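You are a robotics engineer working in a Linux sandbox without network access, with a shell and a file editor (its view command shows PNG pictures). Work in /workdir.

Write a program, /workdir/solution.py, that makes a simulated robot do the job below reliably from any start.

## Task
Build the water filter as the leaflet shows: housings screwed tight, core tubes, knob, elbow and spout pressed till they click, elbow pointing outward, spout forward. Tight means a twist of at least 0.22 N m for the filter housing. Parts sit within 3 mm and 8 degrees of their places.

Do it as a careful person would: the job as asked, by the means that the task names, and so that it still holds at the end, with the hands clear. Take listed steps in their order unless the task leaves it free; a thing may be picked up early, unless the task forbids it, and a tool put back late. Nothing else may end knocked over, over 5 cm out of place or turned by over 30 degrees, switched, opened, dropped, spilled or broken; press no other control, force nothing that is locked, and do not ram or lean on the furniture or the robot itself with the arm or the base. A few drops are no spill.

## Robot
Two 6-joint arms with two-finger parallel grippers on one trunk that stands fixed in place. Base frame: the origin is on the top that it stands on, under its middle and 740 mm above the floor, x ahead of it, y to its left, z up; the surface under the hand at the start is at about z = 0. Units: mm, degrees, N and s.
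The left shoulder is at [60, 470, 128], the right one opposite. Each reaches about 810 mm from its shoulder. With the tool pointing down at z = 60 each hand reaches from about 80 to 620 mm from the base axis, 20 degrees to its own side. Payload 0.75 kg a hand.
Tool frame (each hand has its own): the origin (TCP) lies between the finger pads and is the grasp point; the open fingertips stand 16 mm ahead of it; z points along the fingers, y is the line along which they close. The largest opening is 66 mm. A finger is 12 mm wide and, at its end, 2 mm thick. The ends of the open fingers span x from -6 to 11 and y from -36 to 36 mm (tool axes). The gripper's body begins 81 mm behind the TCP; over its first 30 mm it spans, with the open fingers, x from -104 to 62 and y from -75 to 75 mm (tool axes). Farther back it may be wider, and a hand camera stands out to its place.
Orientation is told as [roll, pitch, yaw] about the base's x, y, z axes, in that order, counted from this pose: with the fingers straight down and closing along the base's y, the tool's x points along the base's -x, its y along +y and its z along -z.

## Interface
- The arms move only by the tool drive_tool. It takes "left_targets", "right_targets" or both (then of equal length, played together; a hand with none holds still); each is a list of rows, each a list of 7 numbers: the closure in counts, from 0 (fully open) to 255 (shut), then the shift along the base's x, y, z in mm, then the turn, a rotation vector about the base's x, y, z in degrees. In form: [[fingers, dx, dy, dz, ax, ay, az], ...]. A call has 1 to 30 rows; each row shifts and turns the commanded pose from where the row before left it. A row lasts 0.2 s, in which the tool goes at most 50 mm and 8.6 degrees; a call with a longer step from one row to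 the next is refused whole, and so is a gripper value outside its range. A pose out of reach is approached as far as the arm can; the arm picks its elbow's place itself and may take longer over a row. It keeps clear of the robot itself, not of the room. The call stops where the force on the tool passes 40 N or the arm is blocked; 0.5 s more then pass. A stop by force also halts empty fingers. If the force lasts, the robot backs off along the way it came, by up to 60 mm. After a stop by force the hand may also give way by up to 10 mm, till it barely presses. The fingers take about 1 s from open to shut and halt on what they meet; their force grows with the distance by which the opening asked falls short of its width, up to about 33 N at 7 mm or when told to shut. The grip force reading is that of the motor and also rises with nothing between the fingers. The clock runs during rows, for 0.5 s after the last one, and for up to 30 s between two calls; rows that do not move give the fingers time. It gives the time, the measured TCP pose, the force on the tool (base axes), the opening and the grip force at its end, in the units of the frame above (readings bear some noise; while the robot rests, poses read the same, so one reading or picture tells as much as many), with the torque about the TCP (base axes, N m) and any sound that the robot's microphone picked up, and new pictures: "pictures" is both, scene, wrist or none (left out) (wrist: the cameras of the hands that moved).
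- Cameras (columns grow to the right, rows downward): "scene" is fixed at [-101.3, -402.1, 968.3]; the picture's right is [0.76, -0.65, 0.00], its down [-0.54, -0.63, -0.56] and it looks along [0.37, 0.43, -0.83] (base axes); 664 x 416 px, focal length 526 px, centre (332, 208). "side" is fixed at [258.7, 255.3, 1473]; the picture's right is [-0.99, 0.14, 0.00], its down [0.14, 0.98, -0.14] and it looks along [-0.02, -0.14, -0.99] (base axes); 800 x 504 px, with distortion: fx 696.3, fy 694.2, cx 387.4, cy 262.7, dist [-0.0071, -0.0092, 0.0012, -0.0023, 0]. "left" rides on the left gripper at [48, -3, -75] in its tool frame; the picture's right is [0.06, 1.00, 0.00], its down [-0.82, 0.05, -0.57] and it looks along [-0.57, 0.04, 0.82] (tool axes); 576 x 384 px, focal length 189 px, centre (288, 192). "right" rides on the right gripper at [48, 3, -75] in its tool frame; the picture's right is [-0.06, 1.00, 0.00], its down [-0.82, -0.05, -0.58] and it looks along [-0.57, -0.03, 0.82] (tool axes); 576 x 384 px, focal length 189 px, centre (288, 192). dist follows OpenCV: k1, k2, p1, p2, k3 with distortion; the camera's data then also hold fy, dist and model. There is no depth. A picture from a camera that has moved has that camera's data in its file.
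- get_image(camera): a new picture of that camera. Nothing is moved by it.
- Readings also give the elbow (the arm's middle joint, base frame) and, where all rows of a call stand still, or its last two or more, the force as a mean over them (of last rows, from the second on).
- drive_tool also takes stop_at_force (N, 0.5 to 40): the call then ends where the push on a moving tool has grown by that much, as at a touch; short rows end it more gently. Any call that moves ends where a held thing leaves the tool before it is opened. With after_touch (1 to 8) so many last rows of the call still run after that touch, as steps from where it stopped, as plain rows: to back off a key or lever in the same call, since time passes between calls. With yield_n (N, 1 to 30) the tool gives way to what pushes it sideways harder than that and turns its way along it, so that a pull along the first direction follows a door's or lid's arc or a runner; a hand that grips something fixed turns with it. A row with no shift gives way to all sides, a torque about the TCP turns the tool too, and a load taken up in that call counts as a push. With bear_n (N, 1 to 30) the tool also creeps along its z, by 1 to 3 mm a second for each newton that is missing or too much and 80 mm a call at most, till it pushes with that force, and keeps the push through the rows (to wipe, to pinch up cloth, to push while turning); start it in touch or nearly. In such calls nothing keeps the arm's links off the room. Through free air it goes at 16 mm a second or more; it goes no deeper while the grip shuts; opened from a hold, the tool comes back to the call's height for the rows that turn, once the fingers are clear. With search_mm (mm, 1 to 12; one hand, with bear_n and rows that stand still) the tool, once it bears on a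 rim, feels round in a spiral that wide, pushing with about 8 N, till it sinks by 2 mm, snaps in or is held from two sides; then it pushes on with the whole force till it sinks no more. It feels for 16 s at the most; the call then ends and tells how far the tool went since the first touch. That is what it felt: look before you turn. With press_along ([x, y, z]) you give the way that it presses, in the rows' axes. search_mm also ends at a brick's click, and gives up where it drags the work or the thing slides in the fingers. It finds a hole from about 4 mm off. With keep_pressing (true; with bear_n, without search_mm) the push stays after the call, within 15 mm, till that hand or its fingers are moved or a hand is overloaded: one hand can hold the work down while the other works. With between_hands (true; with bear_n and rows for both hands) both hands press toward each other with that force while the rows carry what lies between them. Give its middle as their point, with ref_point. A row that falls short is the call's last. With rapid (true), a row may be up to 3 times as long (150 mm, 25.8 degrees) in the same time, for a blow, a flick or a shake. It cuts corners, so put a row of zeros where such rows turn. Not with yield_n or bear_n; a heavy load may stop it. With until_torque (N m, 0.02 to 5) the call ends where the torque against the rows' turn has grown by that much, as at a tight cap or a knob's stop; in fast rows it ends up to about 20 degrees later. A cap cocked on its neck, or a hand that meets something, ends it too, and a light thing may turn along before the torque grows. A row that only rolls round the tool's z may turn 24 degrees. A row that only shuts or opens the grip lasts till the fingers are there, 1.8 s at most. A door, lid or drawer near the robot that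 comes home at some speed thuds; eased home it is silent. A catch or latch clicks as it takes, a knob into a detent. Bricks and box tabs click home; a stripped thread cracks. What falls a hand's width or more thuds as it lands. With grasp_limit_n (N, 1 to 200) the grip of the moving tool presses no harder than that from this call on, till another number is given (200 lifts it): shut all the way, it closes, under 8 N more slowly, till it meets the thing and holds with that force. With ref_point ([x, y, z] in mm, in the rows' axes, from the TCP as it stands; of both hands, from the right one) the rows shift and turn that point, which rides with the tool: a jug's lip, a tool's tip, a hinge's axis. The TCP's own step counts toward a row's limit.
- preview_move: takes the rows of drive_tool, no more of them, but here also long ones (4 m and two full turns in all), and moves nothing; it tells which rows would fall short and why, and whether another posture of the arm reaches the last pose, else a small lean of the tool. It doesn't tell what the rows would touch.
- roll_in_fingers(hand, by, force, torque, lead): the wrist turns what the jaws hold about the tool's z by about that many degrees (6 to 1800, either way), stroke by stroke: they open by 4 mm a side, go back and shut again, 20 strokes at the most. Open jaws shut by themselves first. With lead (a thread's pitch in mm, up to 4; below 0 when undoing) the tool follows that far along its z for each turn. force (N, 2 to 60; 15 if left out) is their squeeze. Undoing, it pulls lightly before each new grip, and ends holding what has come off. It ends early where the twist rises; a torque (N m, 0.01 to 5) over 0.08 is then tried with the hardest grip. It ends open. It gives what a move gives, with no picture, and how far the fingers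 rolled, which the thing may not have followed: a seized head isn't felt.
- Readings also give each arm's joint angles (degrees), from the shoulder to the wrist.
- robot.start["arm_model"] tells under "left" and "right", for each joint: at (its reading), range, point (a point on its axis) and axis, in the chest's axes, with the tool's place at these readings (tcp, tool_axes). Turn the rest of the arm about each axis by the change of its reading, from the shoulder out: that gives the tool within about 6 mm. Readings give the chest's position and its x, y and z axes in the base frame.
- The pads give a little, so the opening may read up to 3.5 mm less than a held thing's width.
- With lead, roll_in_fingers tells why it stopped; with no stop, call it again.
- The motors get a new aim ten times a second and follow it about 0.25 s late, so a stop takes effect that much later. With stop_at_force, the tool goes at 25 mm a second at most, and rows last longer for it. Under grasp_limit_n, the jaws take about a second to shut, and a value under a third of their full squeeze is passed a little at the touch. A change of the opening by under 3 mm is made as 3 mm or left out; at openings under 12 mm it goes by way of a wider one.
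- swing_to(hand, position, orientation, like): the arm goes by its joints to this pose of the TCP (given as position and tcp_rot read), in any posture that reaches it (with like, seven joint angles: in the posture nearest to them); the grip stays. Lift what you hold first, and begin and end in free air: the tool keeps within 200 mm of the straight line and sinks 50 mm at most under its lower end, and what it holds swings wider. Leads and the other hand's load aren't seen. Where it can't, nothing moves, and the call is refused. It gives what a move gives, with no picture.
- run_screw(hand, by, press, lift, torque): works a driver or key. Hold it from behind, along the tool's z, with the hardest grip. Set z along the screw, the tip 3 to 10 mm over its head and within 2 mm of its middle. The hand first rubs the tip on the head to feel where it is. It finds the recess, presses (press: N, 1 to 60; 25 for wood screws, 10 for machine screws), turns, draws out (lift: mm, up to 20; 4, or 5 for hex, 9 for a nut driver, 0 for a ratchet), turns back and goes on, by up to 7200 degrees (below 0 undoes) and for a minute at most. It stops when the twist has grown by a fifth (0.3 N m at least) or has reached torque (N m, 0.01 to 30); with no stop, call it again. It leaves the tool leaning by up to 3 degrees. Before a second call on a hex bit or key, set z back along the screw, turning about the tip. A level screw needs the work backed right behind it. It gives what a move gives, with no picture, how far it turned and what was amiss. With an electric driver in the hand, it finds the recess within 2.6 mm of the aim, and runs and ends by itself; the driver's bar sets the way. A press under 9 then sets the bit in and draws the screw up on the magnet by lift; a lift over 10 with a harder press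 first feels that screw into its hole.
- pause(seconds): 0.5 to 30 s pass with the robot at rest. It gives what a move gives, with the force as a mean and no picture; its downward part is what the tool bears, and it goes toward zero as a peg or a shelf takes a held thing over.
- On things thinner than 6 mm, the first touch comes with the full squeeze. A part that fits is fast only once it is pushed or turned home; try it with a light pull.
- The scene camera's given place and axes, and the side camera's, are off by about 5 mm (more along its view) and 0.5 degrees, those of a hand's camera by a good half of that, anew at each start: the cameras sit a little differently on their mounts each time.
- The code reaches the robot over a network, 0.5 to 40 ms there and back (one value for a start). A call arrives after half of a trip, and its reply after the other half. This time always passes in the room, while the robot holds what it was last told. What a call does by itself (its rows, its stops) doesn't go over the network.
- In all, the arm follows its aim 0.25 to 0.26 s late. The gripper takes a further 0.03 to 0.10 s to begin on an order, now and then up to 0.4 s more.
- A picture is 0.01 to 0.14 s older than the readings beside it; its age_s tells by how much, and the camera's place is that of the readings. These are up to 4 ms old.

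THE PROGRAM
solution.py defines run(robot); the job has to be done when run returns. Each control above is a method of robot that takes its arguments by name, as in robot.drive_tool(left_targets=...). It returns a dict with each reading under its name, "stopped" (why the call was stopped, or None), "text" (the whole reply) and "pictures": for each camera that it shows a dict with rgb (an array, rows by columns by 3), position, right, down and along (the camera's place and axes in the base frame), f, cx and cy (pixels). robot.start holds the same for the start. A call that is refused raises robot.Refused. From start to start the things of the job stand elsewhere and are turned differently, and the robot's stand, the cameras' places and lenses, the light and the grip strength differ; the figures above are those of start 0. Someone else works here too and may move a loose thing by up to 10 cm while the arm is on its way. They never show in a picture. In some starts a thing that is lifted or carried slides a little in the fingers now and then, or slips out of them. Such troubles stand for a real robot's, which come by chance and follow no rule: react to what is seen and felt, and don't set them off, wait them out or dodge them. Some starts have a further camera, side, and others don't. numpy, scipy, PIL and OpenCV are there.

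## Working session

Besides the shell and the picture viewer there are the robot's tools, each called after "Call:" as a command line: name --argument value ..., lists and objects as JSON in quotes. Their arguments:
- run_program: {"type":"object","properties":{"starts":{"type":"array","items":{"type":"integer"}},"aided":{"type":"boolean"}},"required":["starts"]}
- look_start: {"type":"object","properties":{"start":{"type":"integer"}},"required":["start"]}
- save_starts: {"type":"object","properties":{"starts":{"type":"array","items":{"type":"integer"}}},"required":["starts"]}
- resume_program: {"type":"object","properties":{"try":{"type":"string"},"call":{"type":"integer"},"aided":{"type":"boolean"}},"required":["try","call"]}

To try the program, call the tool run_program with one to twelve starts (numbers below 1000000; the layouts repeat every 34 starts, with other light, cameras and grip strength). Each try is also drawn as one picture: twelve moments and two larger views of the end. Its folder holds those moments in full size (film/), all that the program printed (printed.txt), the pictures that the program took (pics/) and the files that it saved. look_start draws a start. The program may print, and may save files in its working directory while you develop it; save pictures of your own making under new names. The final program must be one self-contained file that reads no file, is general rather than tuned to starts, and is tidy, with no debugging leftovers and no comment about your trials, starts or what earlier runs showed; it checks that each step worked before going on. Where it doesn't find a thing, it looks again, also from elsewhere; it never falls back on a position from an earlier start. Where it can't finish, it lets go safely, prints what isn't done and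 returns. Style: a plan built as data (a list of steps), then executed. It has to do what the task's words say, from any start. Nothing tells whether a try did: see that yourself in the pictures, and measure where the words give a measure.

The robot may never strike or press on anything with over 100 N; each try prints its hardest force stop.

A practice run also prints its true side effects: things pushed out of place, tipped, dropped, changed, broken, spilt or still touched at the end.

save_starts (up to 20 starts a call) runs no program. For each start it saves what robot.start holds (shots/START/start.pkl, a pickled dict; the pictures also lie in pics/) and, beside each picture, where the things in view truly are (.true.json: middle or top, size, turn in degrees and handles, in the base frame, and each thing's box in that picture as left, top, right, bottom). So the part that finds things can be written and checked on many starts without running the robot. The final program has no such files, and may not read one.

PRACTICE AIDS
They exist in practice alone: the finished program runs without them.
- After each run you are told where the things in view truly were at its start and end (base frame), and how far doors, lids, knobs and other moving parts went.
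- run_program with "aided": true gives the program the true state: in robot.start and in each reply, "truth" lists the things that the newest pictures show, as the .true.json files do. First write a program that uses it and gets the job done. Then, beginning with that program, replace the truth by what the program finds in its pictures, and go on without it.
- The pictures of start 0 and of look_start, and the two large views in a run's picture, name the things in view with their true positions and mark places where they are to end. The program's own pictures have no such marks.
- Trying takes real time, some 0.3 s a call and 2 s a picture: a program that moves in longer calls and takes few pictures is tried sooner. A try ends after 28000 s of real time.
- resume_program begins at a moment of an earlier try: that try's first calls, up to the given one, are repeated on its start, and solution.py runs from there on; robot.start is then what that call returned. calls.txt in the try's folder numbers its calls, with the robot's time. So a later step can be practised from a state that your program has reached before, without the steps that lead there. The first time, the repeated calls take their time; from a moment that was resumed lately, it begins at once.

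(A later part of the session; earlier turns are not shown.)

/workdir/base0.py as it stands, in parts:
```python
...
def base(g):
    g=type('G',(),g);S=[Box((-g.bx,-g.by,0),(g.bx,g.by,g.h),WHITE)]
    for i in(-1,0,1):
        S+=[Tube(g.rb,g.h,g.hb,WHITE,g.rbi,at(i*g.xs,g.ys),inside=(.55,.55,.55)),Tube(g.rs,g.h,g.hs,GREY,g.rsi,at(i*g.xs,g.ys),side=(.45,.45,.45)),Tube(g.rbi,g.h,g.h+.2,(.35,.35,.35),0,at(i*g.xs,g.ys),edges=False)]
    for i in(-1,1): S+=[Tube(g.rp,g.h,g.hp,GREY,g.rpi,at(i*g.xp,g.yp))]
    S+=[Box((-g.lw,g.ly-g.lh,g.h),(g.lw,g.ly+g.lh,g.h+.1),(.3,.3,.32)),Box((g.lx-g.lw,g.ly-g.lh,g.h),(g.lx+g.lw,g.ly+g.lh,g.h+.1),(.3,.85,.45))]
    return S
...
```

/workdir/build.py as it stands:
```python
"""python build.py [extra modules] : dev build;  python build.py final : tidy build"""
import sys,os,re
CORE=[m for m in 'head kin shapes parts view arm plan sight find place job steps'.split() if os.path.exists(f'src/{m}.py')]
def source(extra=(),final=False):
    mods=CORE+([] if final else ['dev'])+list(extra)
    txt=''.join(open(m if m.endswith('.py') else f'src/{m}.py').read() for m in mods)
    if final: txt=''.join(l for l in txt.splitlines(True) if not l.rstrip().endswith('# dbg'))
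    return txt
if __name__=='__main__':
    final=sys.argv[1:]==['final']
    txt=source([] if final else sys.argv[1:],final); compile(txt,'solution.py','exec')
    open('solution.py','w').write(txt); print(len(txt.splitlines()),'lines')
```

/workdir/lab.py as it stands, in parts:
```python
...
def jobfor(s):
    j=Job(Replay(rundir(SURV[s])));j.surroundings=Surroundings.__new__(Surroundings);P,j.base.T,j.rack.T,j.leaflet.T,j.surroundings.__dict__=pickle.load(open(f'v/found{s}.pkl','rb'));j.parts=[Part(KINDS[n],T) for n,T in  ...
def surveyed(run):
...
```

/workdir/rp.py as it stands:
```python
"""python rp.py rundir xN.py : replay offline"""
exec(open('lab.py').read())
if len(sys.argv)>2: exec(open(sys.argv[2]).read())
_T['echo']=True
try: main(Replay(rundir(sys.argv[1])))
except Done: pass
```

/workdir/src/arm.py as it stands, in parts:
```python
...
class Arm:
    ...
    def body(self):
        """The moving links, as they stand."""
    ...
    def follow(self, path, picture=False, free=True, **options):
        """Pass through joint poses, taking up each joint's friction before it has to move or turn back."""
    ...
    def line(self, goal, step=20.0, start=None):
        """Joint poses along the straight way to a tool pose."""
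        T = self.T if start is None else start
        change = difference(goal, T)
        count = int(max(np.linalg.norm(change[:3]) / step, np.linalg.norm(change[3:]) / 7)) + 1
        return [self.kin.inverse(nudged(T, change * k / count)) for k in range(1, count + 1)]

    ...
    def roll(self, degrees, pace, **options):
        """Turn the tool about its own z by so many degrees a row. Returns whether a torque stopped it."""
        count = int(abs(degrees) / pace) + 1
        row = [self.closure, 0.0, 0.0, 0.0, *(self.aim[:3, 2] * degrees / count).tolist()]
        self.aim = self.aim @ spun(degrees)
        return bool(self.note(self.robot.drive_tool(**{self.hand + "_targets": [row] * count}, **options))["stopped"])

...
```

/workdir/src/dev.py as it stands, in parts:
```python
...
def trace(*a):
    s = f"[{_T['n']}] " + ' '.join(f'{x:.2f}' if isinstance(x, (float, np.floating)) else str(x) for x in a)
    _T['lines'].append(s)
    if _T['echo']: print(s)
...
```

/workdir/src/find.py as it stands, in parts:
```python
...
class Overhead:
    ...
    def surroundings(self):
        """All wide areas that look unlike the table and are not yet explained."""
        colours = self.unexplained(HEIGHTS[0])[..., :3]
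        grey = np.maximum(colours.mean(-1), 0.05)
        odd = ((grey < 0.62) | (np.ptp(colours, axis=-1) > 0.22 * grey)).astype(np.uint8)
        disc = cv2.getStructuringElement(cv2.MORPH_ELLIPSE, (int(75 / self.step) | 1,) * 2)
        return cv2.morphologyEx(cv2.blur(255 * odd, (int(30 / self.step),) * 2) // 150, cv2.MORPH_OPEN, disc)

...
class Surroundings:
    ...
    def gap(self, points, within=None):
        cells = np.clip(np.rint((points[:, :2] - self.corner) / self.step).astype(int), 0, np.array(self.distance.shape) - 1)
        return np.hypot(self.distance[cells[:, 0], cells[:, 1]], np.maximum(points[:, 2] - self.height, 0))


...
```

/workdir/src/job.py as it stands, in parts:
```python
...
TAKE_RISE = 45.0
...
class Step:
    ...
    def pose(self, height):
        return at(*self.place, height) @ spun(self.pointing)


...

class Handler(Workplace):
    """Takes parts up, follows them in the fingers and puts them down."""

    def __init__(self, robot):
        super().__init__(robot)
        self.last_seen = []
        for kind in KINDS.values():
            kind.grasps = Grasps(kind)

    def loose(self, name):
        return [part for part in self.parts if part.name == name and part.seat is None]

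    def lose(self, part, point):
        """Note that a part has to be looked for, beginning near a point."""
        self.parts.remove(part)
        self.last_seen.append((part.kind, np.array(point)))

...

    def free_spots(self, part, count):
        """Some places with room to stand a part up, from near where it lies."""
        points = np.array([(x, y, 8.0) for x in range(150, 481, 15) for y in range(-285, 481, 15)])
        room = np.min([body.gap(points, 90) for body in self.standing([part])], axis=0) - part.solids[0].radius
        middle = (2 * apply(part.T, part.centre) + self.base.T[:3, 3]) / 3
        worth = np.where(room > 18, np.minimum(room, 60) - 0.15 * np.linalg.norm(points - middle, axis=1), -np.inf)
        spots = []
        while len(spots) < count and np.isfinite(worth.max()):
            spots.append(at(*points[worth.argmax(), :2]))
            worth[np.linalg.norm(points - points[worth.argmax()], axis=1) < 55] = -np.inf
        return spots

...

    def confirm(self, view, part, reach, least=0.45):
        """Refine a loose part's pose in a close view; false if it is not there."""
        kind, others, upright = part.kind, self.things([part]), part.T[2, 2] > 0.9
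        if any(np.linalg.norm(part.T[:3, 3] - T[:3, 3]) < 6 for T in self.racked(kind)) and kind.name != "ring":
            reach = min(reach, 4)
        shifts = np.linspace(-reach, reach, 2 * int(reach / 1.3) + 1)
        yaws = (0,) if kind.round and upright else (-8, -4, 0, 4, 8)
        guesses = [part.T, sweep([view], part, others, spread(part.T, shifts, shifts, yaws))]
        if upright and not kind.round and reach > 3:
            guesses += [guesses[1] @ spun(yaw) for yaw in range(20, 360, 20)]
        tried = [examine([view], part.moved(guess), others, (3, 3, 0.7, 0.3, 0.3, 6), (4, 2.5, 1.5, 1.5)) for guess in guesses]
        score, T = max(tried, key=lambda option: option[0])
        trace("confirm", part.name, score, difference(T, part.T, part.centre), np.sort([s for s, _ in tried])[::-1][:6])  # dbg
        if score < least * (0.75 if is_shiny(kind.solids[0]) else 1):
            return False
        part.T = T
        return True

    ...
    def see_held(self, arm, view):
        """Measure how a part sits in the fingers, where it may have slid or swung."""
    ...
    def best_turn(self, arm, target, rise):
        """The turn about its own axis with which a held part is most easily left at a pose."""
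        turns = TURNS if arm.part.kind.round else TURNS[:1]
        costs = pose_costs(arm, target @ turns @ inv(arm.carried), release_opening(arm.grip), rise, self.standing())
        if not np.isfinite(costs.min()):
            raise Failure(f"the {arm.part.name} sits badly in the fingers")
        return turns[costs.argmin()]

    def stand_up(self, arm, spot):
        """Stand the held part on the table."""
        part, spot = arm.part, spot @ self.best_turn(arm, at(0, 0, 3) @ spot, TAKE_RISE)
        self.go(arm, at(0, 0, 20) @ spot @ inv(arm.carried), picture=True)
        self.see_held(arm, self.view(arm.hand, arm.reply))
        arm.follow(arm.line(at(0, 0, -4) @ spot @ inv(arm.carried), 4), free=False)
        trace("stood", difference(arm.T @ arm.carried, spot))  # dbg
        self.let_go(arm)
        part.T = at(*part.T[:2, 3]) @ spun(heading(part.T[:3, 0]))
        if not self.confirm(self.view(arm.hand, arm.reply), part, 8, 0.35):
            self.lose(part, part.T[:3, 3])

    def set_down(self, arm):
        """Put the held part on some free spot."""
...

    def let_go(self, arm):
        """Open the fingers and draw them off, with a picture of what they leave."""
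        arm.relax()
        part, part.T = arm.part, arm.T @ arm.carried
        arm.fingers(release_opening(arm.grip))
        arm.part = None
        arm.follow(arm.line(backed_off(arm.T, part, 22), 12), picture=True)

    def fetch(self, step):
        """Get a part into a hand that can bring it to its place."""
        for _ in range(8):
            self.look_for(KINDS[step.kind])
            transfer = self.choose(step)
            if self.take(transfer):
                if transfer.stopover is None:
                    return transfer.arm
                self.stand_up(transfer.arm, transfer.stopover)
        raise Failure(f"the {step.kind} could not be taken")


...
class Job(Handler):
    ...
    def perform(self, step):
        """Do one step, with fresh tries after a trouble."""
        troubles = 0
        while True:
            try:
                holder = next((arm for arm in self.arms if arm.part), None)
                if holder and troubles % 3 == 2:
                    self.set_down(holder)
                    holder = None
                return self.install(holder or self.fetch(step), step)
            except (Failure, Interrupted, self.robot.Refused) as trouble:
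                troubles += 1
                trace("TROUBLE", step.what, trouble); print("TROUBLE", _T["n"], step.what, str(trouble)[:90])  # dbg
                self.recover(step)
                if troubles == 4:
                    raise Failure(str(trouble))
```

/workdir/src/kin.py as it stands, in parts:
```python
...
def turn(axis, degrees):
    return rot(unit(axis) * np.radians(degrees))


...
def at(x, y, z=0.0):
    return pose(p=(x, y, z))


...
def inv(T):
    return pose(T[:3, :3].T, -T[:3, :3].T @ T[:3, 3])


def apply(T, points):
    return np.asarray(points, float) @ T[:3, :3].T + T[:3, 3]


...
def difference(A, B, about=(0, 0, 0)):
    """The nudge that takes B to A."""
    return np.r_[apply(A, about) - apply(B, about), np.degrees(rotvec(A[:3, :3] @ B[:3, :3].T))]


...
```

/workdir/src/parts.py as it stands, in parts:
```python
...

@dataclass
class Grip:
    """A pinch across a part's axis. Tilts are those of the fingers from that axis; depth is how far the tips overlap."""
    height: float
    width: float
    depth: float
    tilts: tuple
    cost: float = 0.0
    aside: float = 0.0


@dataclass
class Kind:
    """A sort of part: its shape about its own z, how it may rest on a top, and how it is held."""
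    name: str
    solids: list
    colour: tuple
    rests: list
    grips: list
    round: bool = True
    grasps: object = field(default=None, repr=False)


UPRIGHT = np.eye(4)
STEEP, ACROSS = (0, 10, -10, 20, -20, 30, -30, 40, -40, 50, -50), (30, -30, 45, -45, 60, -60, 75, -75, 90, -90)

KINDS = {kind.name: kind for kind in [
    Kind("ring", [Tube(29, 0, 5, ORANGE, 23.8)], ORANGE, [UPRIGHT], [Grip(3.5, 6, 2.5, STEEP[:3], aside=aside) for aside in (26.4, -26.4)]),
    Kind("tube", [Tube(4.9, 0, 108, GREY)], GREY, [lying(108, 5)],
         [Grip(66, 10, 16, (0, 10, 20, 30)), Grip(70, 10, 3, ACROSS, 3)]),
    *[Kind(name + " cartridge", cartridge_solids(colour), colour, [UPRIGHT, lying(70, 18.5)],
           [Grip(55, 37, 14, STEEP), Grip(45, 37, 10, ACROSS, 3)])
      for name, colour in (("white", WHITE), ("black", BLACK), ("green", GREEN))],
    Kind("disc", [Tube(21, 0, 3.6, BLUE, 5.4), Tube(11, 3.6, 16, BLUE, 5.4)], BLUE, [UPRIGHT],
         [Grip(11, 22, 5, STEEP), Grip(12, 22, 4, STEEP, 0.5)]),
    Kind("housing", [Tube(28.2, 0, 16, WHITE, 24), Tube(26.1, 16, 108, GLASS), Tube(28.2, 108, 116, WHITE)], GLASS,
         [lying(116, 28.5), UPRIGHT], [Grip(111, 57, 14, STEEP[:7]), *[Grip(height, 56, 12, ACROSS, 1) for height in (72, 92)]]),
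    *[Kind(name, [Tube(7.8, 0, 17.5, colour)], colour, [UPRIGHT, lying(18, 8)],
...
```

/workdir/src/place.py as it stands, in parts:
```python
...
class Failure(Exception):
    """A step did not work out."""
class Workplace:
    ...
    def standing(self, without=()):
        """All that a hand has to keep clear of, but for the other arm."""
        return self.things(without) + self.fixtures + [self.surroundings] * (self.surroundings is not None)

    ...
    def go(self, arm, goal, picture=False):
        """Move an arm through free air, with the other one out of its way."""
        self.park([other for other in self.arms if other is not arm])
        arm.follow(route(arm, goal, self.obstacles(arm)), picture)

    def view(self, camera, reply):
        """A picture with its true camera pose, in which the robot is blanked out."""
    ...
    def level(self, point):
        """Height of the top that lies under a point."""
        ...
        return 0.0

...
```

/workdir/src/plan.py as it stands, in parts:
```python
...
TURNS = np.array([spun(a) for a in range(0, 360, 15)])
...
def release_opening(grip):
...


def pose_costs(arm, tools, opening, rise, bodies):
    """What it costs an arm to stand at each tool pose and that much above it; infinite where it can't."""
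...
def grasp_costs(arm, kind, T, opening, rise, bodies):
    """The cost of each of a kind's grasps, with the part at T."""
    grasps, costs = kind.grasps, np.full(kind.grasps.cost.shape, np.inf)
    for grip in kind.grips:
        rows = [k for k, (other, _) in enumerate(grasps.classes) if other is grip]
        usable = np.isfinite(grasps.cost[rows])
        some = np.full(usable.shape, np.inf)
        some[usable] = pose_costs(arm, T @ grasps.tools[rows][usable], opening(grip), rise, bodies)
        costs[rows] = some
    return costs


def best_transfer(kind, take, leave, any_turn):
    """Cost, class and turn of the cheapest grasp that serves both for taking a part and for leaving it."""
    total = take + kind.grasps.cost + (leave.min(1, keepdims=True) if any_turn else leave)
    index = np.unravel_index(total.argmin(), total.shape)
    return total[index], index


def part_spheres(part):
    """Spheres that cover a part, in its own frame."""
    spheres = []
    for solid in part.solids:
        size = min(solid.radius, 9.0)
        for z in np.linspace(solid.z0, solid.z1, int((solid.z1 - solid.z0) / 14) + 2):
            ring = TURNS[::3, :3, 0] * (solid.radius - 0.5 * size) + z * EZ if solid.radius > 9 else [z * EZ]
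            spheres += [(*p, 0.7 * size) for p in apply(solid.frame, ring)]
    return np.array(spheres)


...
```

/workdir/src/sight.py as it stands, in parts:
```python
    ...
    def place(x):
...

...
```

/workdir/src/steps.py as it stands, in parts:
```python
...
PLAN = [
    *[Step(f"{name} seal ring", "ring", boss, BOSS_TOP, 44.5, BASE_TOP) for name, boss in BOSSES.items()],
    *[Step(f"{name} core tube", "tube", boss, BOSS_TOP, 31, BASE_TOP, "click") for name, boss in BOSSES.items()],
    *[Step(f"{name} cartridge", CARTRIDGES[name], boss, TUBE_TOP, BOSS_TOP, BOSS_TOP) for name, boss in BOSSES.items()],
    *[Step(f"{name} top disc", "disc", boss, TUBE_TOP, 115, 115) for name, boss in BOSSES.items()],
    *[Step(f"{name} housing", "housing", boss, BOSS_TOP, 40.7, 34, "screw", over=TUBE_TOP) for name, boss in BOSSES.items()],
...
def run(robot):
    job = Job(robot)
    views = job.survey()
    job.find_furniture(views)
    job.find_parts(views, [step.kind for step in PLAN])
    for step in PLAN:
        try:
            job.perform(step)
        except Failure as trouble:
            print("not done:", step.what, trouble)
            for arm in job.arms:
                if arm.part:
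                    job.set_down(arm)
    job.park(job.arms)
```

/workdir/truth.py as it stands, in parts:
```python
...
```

```bash
cd /workdir && python - <<'E'
def sub(f,a,b,n=1):
    s=open(f).read(); assert a in s,(f,a); open(f,'w').write(s.replace(a,b) if n==0 else s.replace(a,b,n))
s=open('src/job.py').read()
a=s.index('    def free_spots('); b=s.index('    def confirm(')
s=s[:a]+'''    def free_spots(self, part, radius, count):
        """Some places with room to put a part down, from near where it is."""
        points = np.array([(x, y, 8.0) for x in range(150, 481, 15) for y in range(-345, 481, 15)])
        room = np.min([body.gap(points, radius + 60) for body in self.standing([part])], axis=0) - radius
        middle = (2 * apply(part.T, part.centre) + self.base.T[:3, 3]) / 3
        worth = np.where(room > 14, np.minimum(room, 60) - 0.15 * np.linalg.norm(points - middle, axis=1), -np.inf)
        spots = []
        while len(spots) < count and np.isfinite(worth.max()):
            spots.append(at(*points[worth.argmax(), :2]))
            worth[np.linalg.norm(points - points[worth.argmax()], axis=1) < 55] = -np.inf
        return spots

    def costs_at(self, part, T):
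        """For each arm, the cost of each grasp of a part that rests at a pose."""
        return np.array([grasp_costs(arm, part.kind, T, approach_opening, TAKE_RISE, self.standing([part])) for arm in self.arms])

    def standing_stopovers(self, part):
        """Poses in which a part could be stood on the table, each with the costs of its grasps there."""
        for spot in self.free_spots(part, part.solids[0].radius, 10) if part.kind.stands else ():
            costs = self.costs_at(part, at(0, 0, 1) @ spot)
            for turns in range(1 if part.kind.round else len(TURNS)):
                yield spot @ TURNS[turns], np.roll(costs, -turns, 2)

    def lying_stopovers(self, part):
        """The same for a part that is laid down as it lay, but elsewhere and turned."""
        middle = apply(part.T, part.centre)
        rest = at(-middle[0], -middle[1], -self.level(middle)) @ part.T
        for spot in self.free_spots(part, 0.85 * part.reach, 4) if part.T[2, 2] < 0.9 else ():
            for turning in TURNS[::2]:
                yield spot @ turning @ rest, self.costs_at(part, spot @ turning @ rest)

    def choose(self, step):
        """The easiest way to get a part of the step's kind to its place, or at least a stage nearer to it."""
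        kind, parts = KINDS[step.kind], self.loose(step.kind)
        target, rise = self.base.T @ step.pose(step.free + 1), step.top - step.free + 12
        leave = np.array([grasp_costs(arm, kind, target, release_opening, rise, self.standing()) for arm in self.arms])
        leave += np.array([[10.0 * (grip.tilts is ACROSS)] for grip, _ in kind.grasps.classes])
        ways = [Ways(self.arms, part, self.costs_at(part, part.T), leave) for part in parts]
        for enough, stopovers in ((5, self.standing_stopovers), (13, self.lying_stopovers)):
            if min(way.best().cost for way in ways) > enough:
                for way in ways:
                    way.widen(stopovers(way.part))
        best = min((way.best() for way in ways), key=lambda transfer: transfer.cost)
        if not np.isfinite(best.cost):
            raise Failure(f"there is no way to bring the {step.kind} to its place")
        trace("choose", step.what, best.arm.hand, best.cost, kind.grasps.classes[best.grasp[0]][0].height, kind.grasps.classes[best.grasp[0]][1], int(best.grasp[1]), best.part.T[:3, 3], None if best.stopover is None else best.stopover[:3, 2:].T.ravel())  # dbg
        return best

'''+s[b:]
a=s.index('@dataclass\nclass Transfer'); b=s.index('class Handler')
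s=s[:a]+s[b:]
a=s.index('    def stand_up('); b=s.index('    def let_go(')
s=s[:a]+'''    def put_down(self, arm, rest):
        """Put the held part on the table, in a pose in which it rests."""
        part, rest = arm.part, rest @ self.best_turn(arm, at(0, 0, 3) @ rest, TAKE_RISE)
        self.go(arm, at(0, 0, 20) @ rest @ inv(arm.carried), picture=True)
        self.see_held(arm, self.view(arm.hand, arm.reply))
        arm.follow(arm.line(at(0, 0, -4) @ rest @ inv(arm.carried), 4), free=False)
        trace("stood", difference(arm.T @ arm.carried, rest))  # dbg
        self.let_go(arm)
        part.T = at(*difference(part.T, rest)[:2]) @ rest
        if not self.confirm(self.view(arm.hand, arm.reply), part, 8, 0.35):
            self.lose(part, part.T[:3, 3])

    def put_aside(self, arm):
        """Put the held part on whatever free spot suits the hand best."""
        part, options = arm.part, []
        part.T = arm.T @ arm.carried
        for rest in part.kind.rests:
            upright = rest[2, 2] > 0.9
            for spot in self.free_spots(part, part.solids[0].radius if upright else 0.85 * part.reach, 5):
                tools = at(0, 0, 3) @ spot @ TURNS @ rest @ (TURNS if part.kind.round and not upright else TURNS[:1])[:, None] @ inv(arm.carried)
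                costs = pose_costs(arm, tools.reshape(-1, 4, 4), release_opening(arm.grip), TAKE_RISE, self.standing())
                options.append((costs.min() + 5 * (not upright), spot @ TURNS[costs.argmin() % len(TURNS)] @ rest))
        if not options:
            raise Failure(f"there is no room to put the {part.name} down")
        self.put_down(arm, min(options, key=lambda option: option[0])[1])

'''+s[b:]
s=s.replace('self.stand_up(transfer.arm','self.put_down(transfer.arm').replace('self.set_down(','self.put_aside(')
open('src/job.py','w').write(s)
sub('src/steps.py','set_down','put_aside')
s=open('src/plan.py').read()
a=s.index('def best_transfer('); b=s.index('def part_spheres')
s=s[:a]+'''@dataclass
class Transfer:
    """A way to take a part, and where to put it down first if it can't go straight to its place."""
    cost: float
    arm: Arm
    part: Part
    grasp: tuple
    stopover: np.ndarray


class Ways:
    """For each arm and grasp of a part: what it costs to take it, and to get it to its place from there on."""

    def __init__(self, arms, part, take, leave):
        self.arms, self.part, self.take = arms, part, take + part.kind.grasps.cost
        self.leave, self.over, self.stopovers = self.leaving(leave), np.zeros(leave.shape, int), [None]

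    def leaving(self, costs):
        """A round part may be left with any turn."""
        return np.broadcast_to(costs.min(2, keepdims=True), costs.shape) if self.part.kind.round else costs

    def widen(self, stopovers):
        """Also allow for putting the part down at one of these poses and taking it anew."""
        known = self.leave + self.part.kind.grasps.cost
        for T, costs in stopovers:
            onward = self.leaving(costs) + (costs + known).min() + 2
            self.over[onward < self.leave] = len(self.stopovers)
            self.leave = np.minimum(self.leave, onward)
            self.stopovers.append(T)

    def best(self):
        total = self.take + self.leave
        index = np.unravel_index(total.argmin(), total.shape)
        return Transfer(total[index], self.arms[index[0]], self.part, index[1:], self.stopovers[self.over[index]])


'''+s[b:]
open('src/plan.py','w').write(s)
sub('src/parts.py','''    round: bool = True
''','''    round: bool = True
    stands: bool = True
''')
sub('src/parts.py','Grip(70, 10, 3, ACROSS, 3)]),','Grip(70, 10, 3, ACROSS, 3)], stands=False),')
sub('lab.py','j.surroundings.__dict__=','j.surroundings.__dict__=')
E
cat > t9.py <<'E'
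exec(open('lab.py').read())
for s in map(int,sys.argv[1:]):
    j=jobfor(s);out=[];t0=time.time()
    for st in PLAN:
        try:
            o=st.kind[:3]+':'
            for n in range(4):
                if not j.loose(st.kind): raise Failure()
                tr=j.choose(st);g,t=tr.part.kind.grasps.classes[tr.grasp[0]];o+=f"{tr.arm.hand[0]}{tr.cost:.1f}/{t}"
                if tr.stopover is None: break
                tr.part.T=tr.stopover;o+='>' if tr.stopover[2,2]>.9 else '~'
            tr.part.seat=st.pose(st.seat);tr.part.T=j.base.T@tr.part.seat;out.append(o)
        except Failure:
            out.append(o+'X')
            for p in j.loose(st.kind)[:1]: p.seat=st.pose(st.seat);p.T=j.base.T@p.seat
    print(s,round(time.time()-t0),' '.join(out),flush=True)
E
(python t9.py 0 6 10 13 18 > v/t9a.txt 2>&1 &) ; python t9.py 23 27 30 2 9; sleep 25; cat v/t9a.txt
```

```text
23 11 rin:l2.1/0 rin:l2.3/0 rin:l2.4/0 tub:l0.0/0 tub:l0.0/0 tub:l0.0/0 whi:r0.0/0 bla:r0.2/0 gre:r0.7/20 dis:r0.2/0 dis:l0.2/0 dis:r0.7/10 hou:r7.2/-60>r0.0/0 hou:r7.7/-60>r0.2/10 hou:r8.1/-60>l0.2/10 str:r1.4/10 val:r4.1/0>l2.1/20 kno:r0.2/10 elb:l2.3/0>r0.2/10 spo:l11.7/-60>l0.6/0
27 8 rin:l2.2/0 rin:l2.2/0 rin:l3.1/-10 tub:l0.0/0 tub:l0.0/0 tub:l0.7/20 whi:r4.2/40 bla:l0.7/20 gre:r0.4/-10 dis:l0.2/0 dis:l0.4/10 dis:l1.8/20 hou:r2.3/10>l0.2/10 hou:r8.5/45>l0.7/20 hou:r10.3/60>r0.3/10 str:l1.5/10 val:r1.4/10 kno:r3.3/-40 elb:l2.4/20 spo:l13.0/-60>r0.7/10
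30 9 rin:l2.2/0 rin:l2.4/0 rin:l2.6/0 tub:l0.2/10 tub:l0.0/0 tub:l0.0/0 whi:r0.0/0 bla:r0.2/10 gre:l0.2/10 dis:r0.2/0 dis:l0.2/0 dis:l0.2/0 hou:r0.0/0 hou:r8.1/-60>r0.7/20 hou:r10.2/-60>l0.7/20 str:l3.6/10>r1.4/10 val:r8.1/0>l6.0/-40 kno:r0.2/10 elb:l4.1/0>r0.4/10 spo:l10.0/-60>l0.7/0
2 10 rin:l2.1/0 rin:l2.2/0 rin:l2.9/-10 tub:l0.0/0 tub:l0.0/0 tub:l0.7/20 whi:l1.1/20 bla:r0.2/10 gre:r0.0/0 dis:l0.2/0 dis:l0.4/0 dis:l1.3/20 hou:r8.0/45>l0.0/0 hou:r8.1/-60>r0.7/20 hou:r8.9/-60>r0.0/0 str:X val:r1.4/10 kno:l0.8/20 elb:l0.7/10 spo:l13.2/-60>r1.1/10
9 9 rin:l2.1/0 rin:l2.2/0 rin:l2.3/0 tub:l0.0/0 tub:l0.0/0 tub:l0.1/0 whi:l2.0/30 bla:l0.0/0 gre:r0.0/0 dis:l0.2/0 dis:l0.2/0 dis:l0.4/10 hou:r10.0/-60>l1.7/30 hou:r10.2/45>r0.8/20 hou:r10.4/90~r7.4/-60>r0.0/0 str:l1.5/10 val:r2.1/20 kno:r3.2/-40 elb:l0.4/10 spo:l11.9/-60>r0.7/0
0 13 rin:l2.1/0 rin:l2.2/0 rin:l2.9/-10 tub:l0.0/0 tub:l0.0/0 tub:l0.7/20 whi:r2.1/30 bla:r0.2/10 gre:r0.0/0 dis:l0.2/0 dis:r0.4/10 dis:r0.7/10 hou:r8.3/45>l0.0/0 hou:r7.9/-60>r0.7/20 hou:r10.4/-90~r7.4/-60>r0.0/0 str:r11.9/0>r4.3/10>l1.5/10 val:r1.4/10 kno:r2.1/-30 elb:l0.3/10 spo:l12.3/-45>r0.6/0
6 11 rin:l2.3/0 rin:l2.4/0 rin:l2.4/0 tub:l0.0/0 tub:l0.0/0 tub:l0.2/10 whi:r0.0/0 bla:r0.0/0 gre:r0.0/0 dis:l0.2/0 dis:l0.4/0 dis:l0.5/10 hou:r7.5/-60>r0.0/0 hou:r7.6/-60>r0.0/0 hou:r11.2/90~r7.5/-60>r0.2/10 str:r1.6/10 val:r1.7/10 kno:r0.2/10 elb:l0.5/10 spo:l15.8/90~l11.5/-45>l1.2/-20
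10 9 rin:l2.2/0 rin:l2.2/0 rin:l2.3/0 tub:l0.0/0 tub:l0.0/0 tub:l0.0/0 whi:l1.7/30 bla:l0.0/0 gre:l0.0/0 dis:l0.2/0 dis:l0.4/10 dis:r0.4/10 hou:r8.0/45>l0.0/0 hou:r10.4/-60>l0.2/10 hou:r10.7/90~r7.7/45>l0.2/10 str:l1.4/10 val:l2.6/10 kno:r2.2/0>l0.2/10 elb:l0.6/10 spo:l0.8/-10
13 9 rin:l2.1/0 rin:l2.2/0 rin:l2.5/0 tub:l0.0/0 tub:l0.0/0 tub:l0.7/20 whi:r0.6/20 bla:r0.0/0 gre:r0.0/0 dis:l0.2/0 dis:l0.2/0 dis:r0.4/-10 hou:r1.6/20 hou:r7.8/-60>r0.2/10 hou:r10.6/-90~r7.0/-60>r0.0/0 str:r6.3/-40 val:l3.8/10>r1.5/10 kno:l0.2/10 elb:l0.2/10 spo:l17.1/75>r0.7/-10
18 7 rin:l2.0/0 rin:l2.1/0 rin:l2.2/0 tub:l0.0/0 tub:l0.0/0 tub:l0.2/10 whi:l0.0/0 bla:r1.1/20 gre:r0.2/10 dis:l0.2/0 dis:l0.2/0 dis:r1.0/20 hou:r7.8/45>l0.0/0 hou:r8.1/-60>l0.2/10 hou:r8.0/-60>r0.5/10 str:l1.5/10 val:r1.5/10 kno:r3.9/-40 elb:l0.5/10 spo:X
```

```bash
cd /workdir && python - <<'E'
def sub(f,a,b,n=1):
    s=open(f).read(); assert a in s,(f,a); open(f,'w').write(s.replace(a,b) if n==0 else s.replace(a,b,n))
s=open('src/job.py').read()
a=s.index('    def free_spots('); b=s.index('    def costs_at(')
s=s[:a]+'''    def free_spots(self, part, radius, count):
        """Some places with room to put a part down, by turns near where it is and where both arms reach."""
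        points = np.array([(x, y, 8.0) for x in range(135, 481, 15) for y in range(-345, 481, 15)])
        room = np.min([body.gap(points, radius + 60) for body in self.standing([part])], axis=0) - radius
        anchors, spots = [(2 * apply(part.T, part.centre) + self.base.T[:3, 3]) / 3, (250, 0, 0)], []
        while len(spots) < count and room.max() > 14:
            worth = np.where(room > 14, np.minimum(room, 50) - 0.2 * np.linalg.norm(points - anchors[len(spots) % 2], axis=1), -np.inf)
            spots.append(at(*points[worth.argmax(), :2]))
            room[np.linalg.norm(points - points[worth.argmax()], axis=1) < 50] = 0
        return spots

'''+s[b:]
s=s.replace("part.solids[0].radius, 10) if","part.solids[0].radius, 14) if")
open('src/job.py','w').write(s)
E
(python t9.py 0 6 10 13 18 > v/t9a.txt 2>&1 &) ; python t9.py 23 27 30 2 9 | sed 's/rin.*dis:[^ ]* //'; sleep 15; cat v/t9a.txt| sed 's/rin.*dis:[^ ]* //'; python build.py
```

```text
23 11 hou:r7.3/-60>r0.0/0 hou:r7.6/-60>r0.2/10 hou:r8.1/-60>l0.2/10 str:r1.4/10 val:r3.4/0>l1.4/10 kno:r0.2/10 elb:l2.3/0>r0.2/10 spo:l11.7/-60>l0.6/0
27 9 hou:r2.2/0>l0.2/10 hou:r8.1/45>l0.7/20 hou:r10.3/60>r0.3/10 str:l1.5/10 val:r1.4/10 kno:r3.3/-40 elb:l2.4/20 spo:l12.7/-60>r0.6/0
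30 13 hou:r0.0/0 hou:r8.2/-60>r0.7/20 hou:r9.7/-60>l0.1/0 str:l3.5/0>r1.5/10 val:r3.5/0>l1.4/10 kno:r0.2/10 elb:l4.2/0>r0.2/10 spo:l10.0/-60>l0.4/0
2 14 hou:r7.5/45>l0.0/0 hou:r8.0/-60>r0.7/20 hou:r8.9/-60>r0.0/0 str:r3.5/0>l1.4/10 val:r1.4/10 kno:l0.8/20 elb:l0.7/10 spo:l13.1/-60>r0.6/0
9 14 hou:r8.8/-60>l0.0/0 hou:r9.1/45>l0.0/0 hou:r10.5/90~r7.4/-60>r0.0/0 str:l1.5/10 val:r2.1/20 kno:r3.2/-40 elb:l0.4/10 spo:l11.7/-60>r0.7/0
0 13 hou:r8.1/45>l0.0/0 hou:r8.1/-60>r0.7/20 hou:r9.9/-90~r6.9/-60>r0.0/0 str:r3.4/0>l1.4/10 val:r1.4/10 kno:r2.1/-30 elb:l0.3/10 spo:l12.2/-45>r0.6/0
6 14 hou:r7.5/-60>r0.0/0 hou:r7.6/-60>r0.0/0 hou:r11.2/90~r7.5/-30 str:r1.6/10 val:r1.7/10 kno:r0.2/10 elb:l0.5/10 spo:l15.7/90~l11.3/-45>l1.2/-20
10 11 hou:r8.0/45>l0.0/0 hou:r9.8/-60>l0.0/0 hou:r10.7/90~r7.5/45>l0.2/10 str:l1.4/10 val:l2.6/10 kno:r2.2/0>l0.2/10 elb:l0.6/10 spo:l0.8/-10
13 13 hou:r1.6/20 hou:r7.8/-60>r0.2/10 hou:r10.6/-90~r7.0/-60>r0.0/0 str:r3.5/0>l1.5/10 val:l3.7/10>r1.5/10 kno:l0.2/10 elb:l0.2/10 spo:l17.2/75>r0.7/0
18 9 hou:r7.4/45>l0.0/0 hou:r8.1/-60>l0.2/10 hou:r8.1/-60>r0.5/10 str:l1.5/10 val:r1.5/10 kno:r3.9/-40 elb:l0.5/10 spo:X
1982 lines
```

```bash
cd /workdir && python - <<'E'
def sub(f,a,b,n=1):
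    s=open(f).read(); assert a in s,(f,a); open(f,'w').write(s.replace(a,b) if n==0 else s.replace(a,b,n))
sub('src/plan.py','''    for grip in kind.grips:
        rows =''','''    for grip in (grip for grip in kind.grips if T[2, 2] > 0.9 or grip.tilts is ACROSS):
        rows =''')
E
python build.py; python rp.py 012_start0 2>&1 | tail -8
```

```text
1982 lines
             ~~~~~~~~~~~~^^^^^^^^^^^^^^^^^^^^^^^
  File "built", line 1376, in look_at
    return [self.view(arm.hand, arm.reply)]
            ~~~~~~~~~^^^^^^^^^^^^^^^^^^^^^
  File "built", line 1357, in view
    view = View(reply["pictures"][camera], arm and arm.T @ arm.mount, self.white.get(camera, (100, 100, 100)))
                ~~~~~~~~~~~~~~~~~^^^^^^^^
KeyError: 'left'
```

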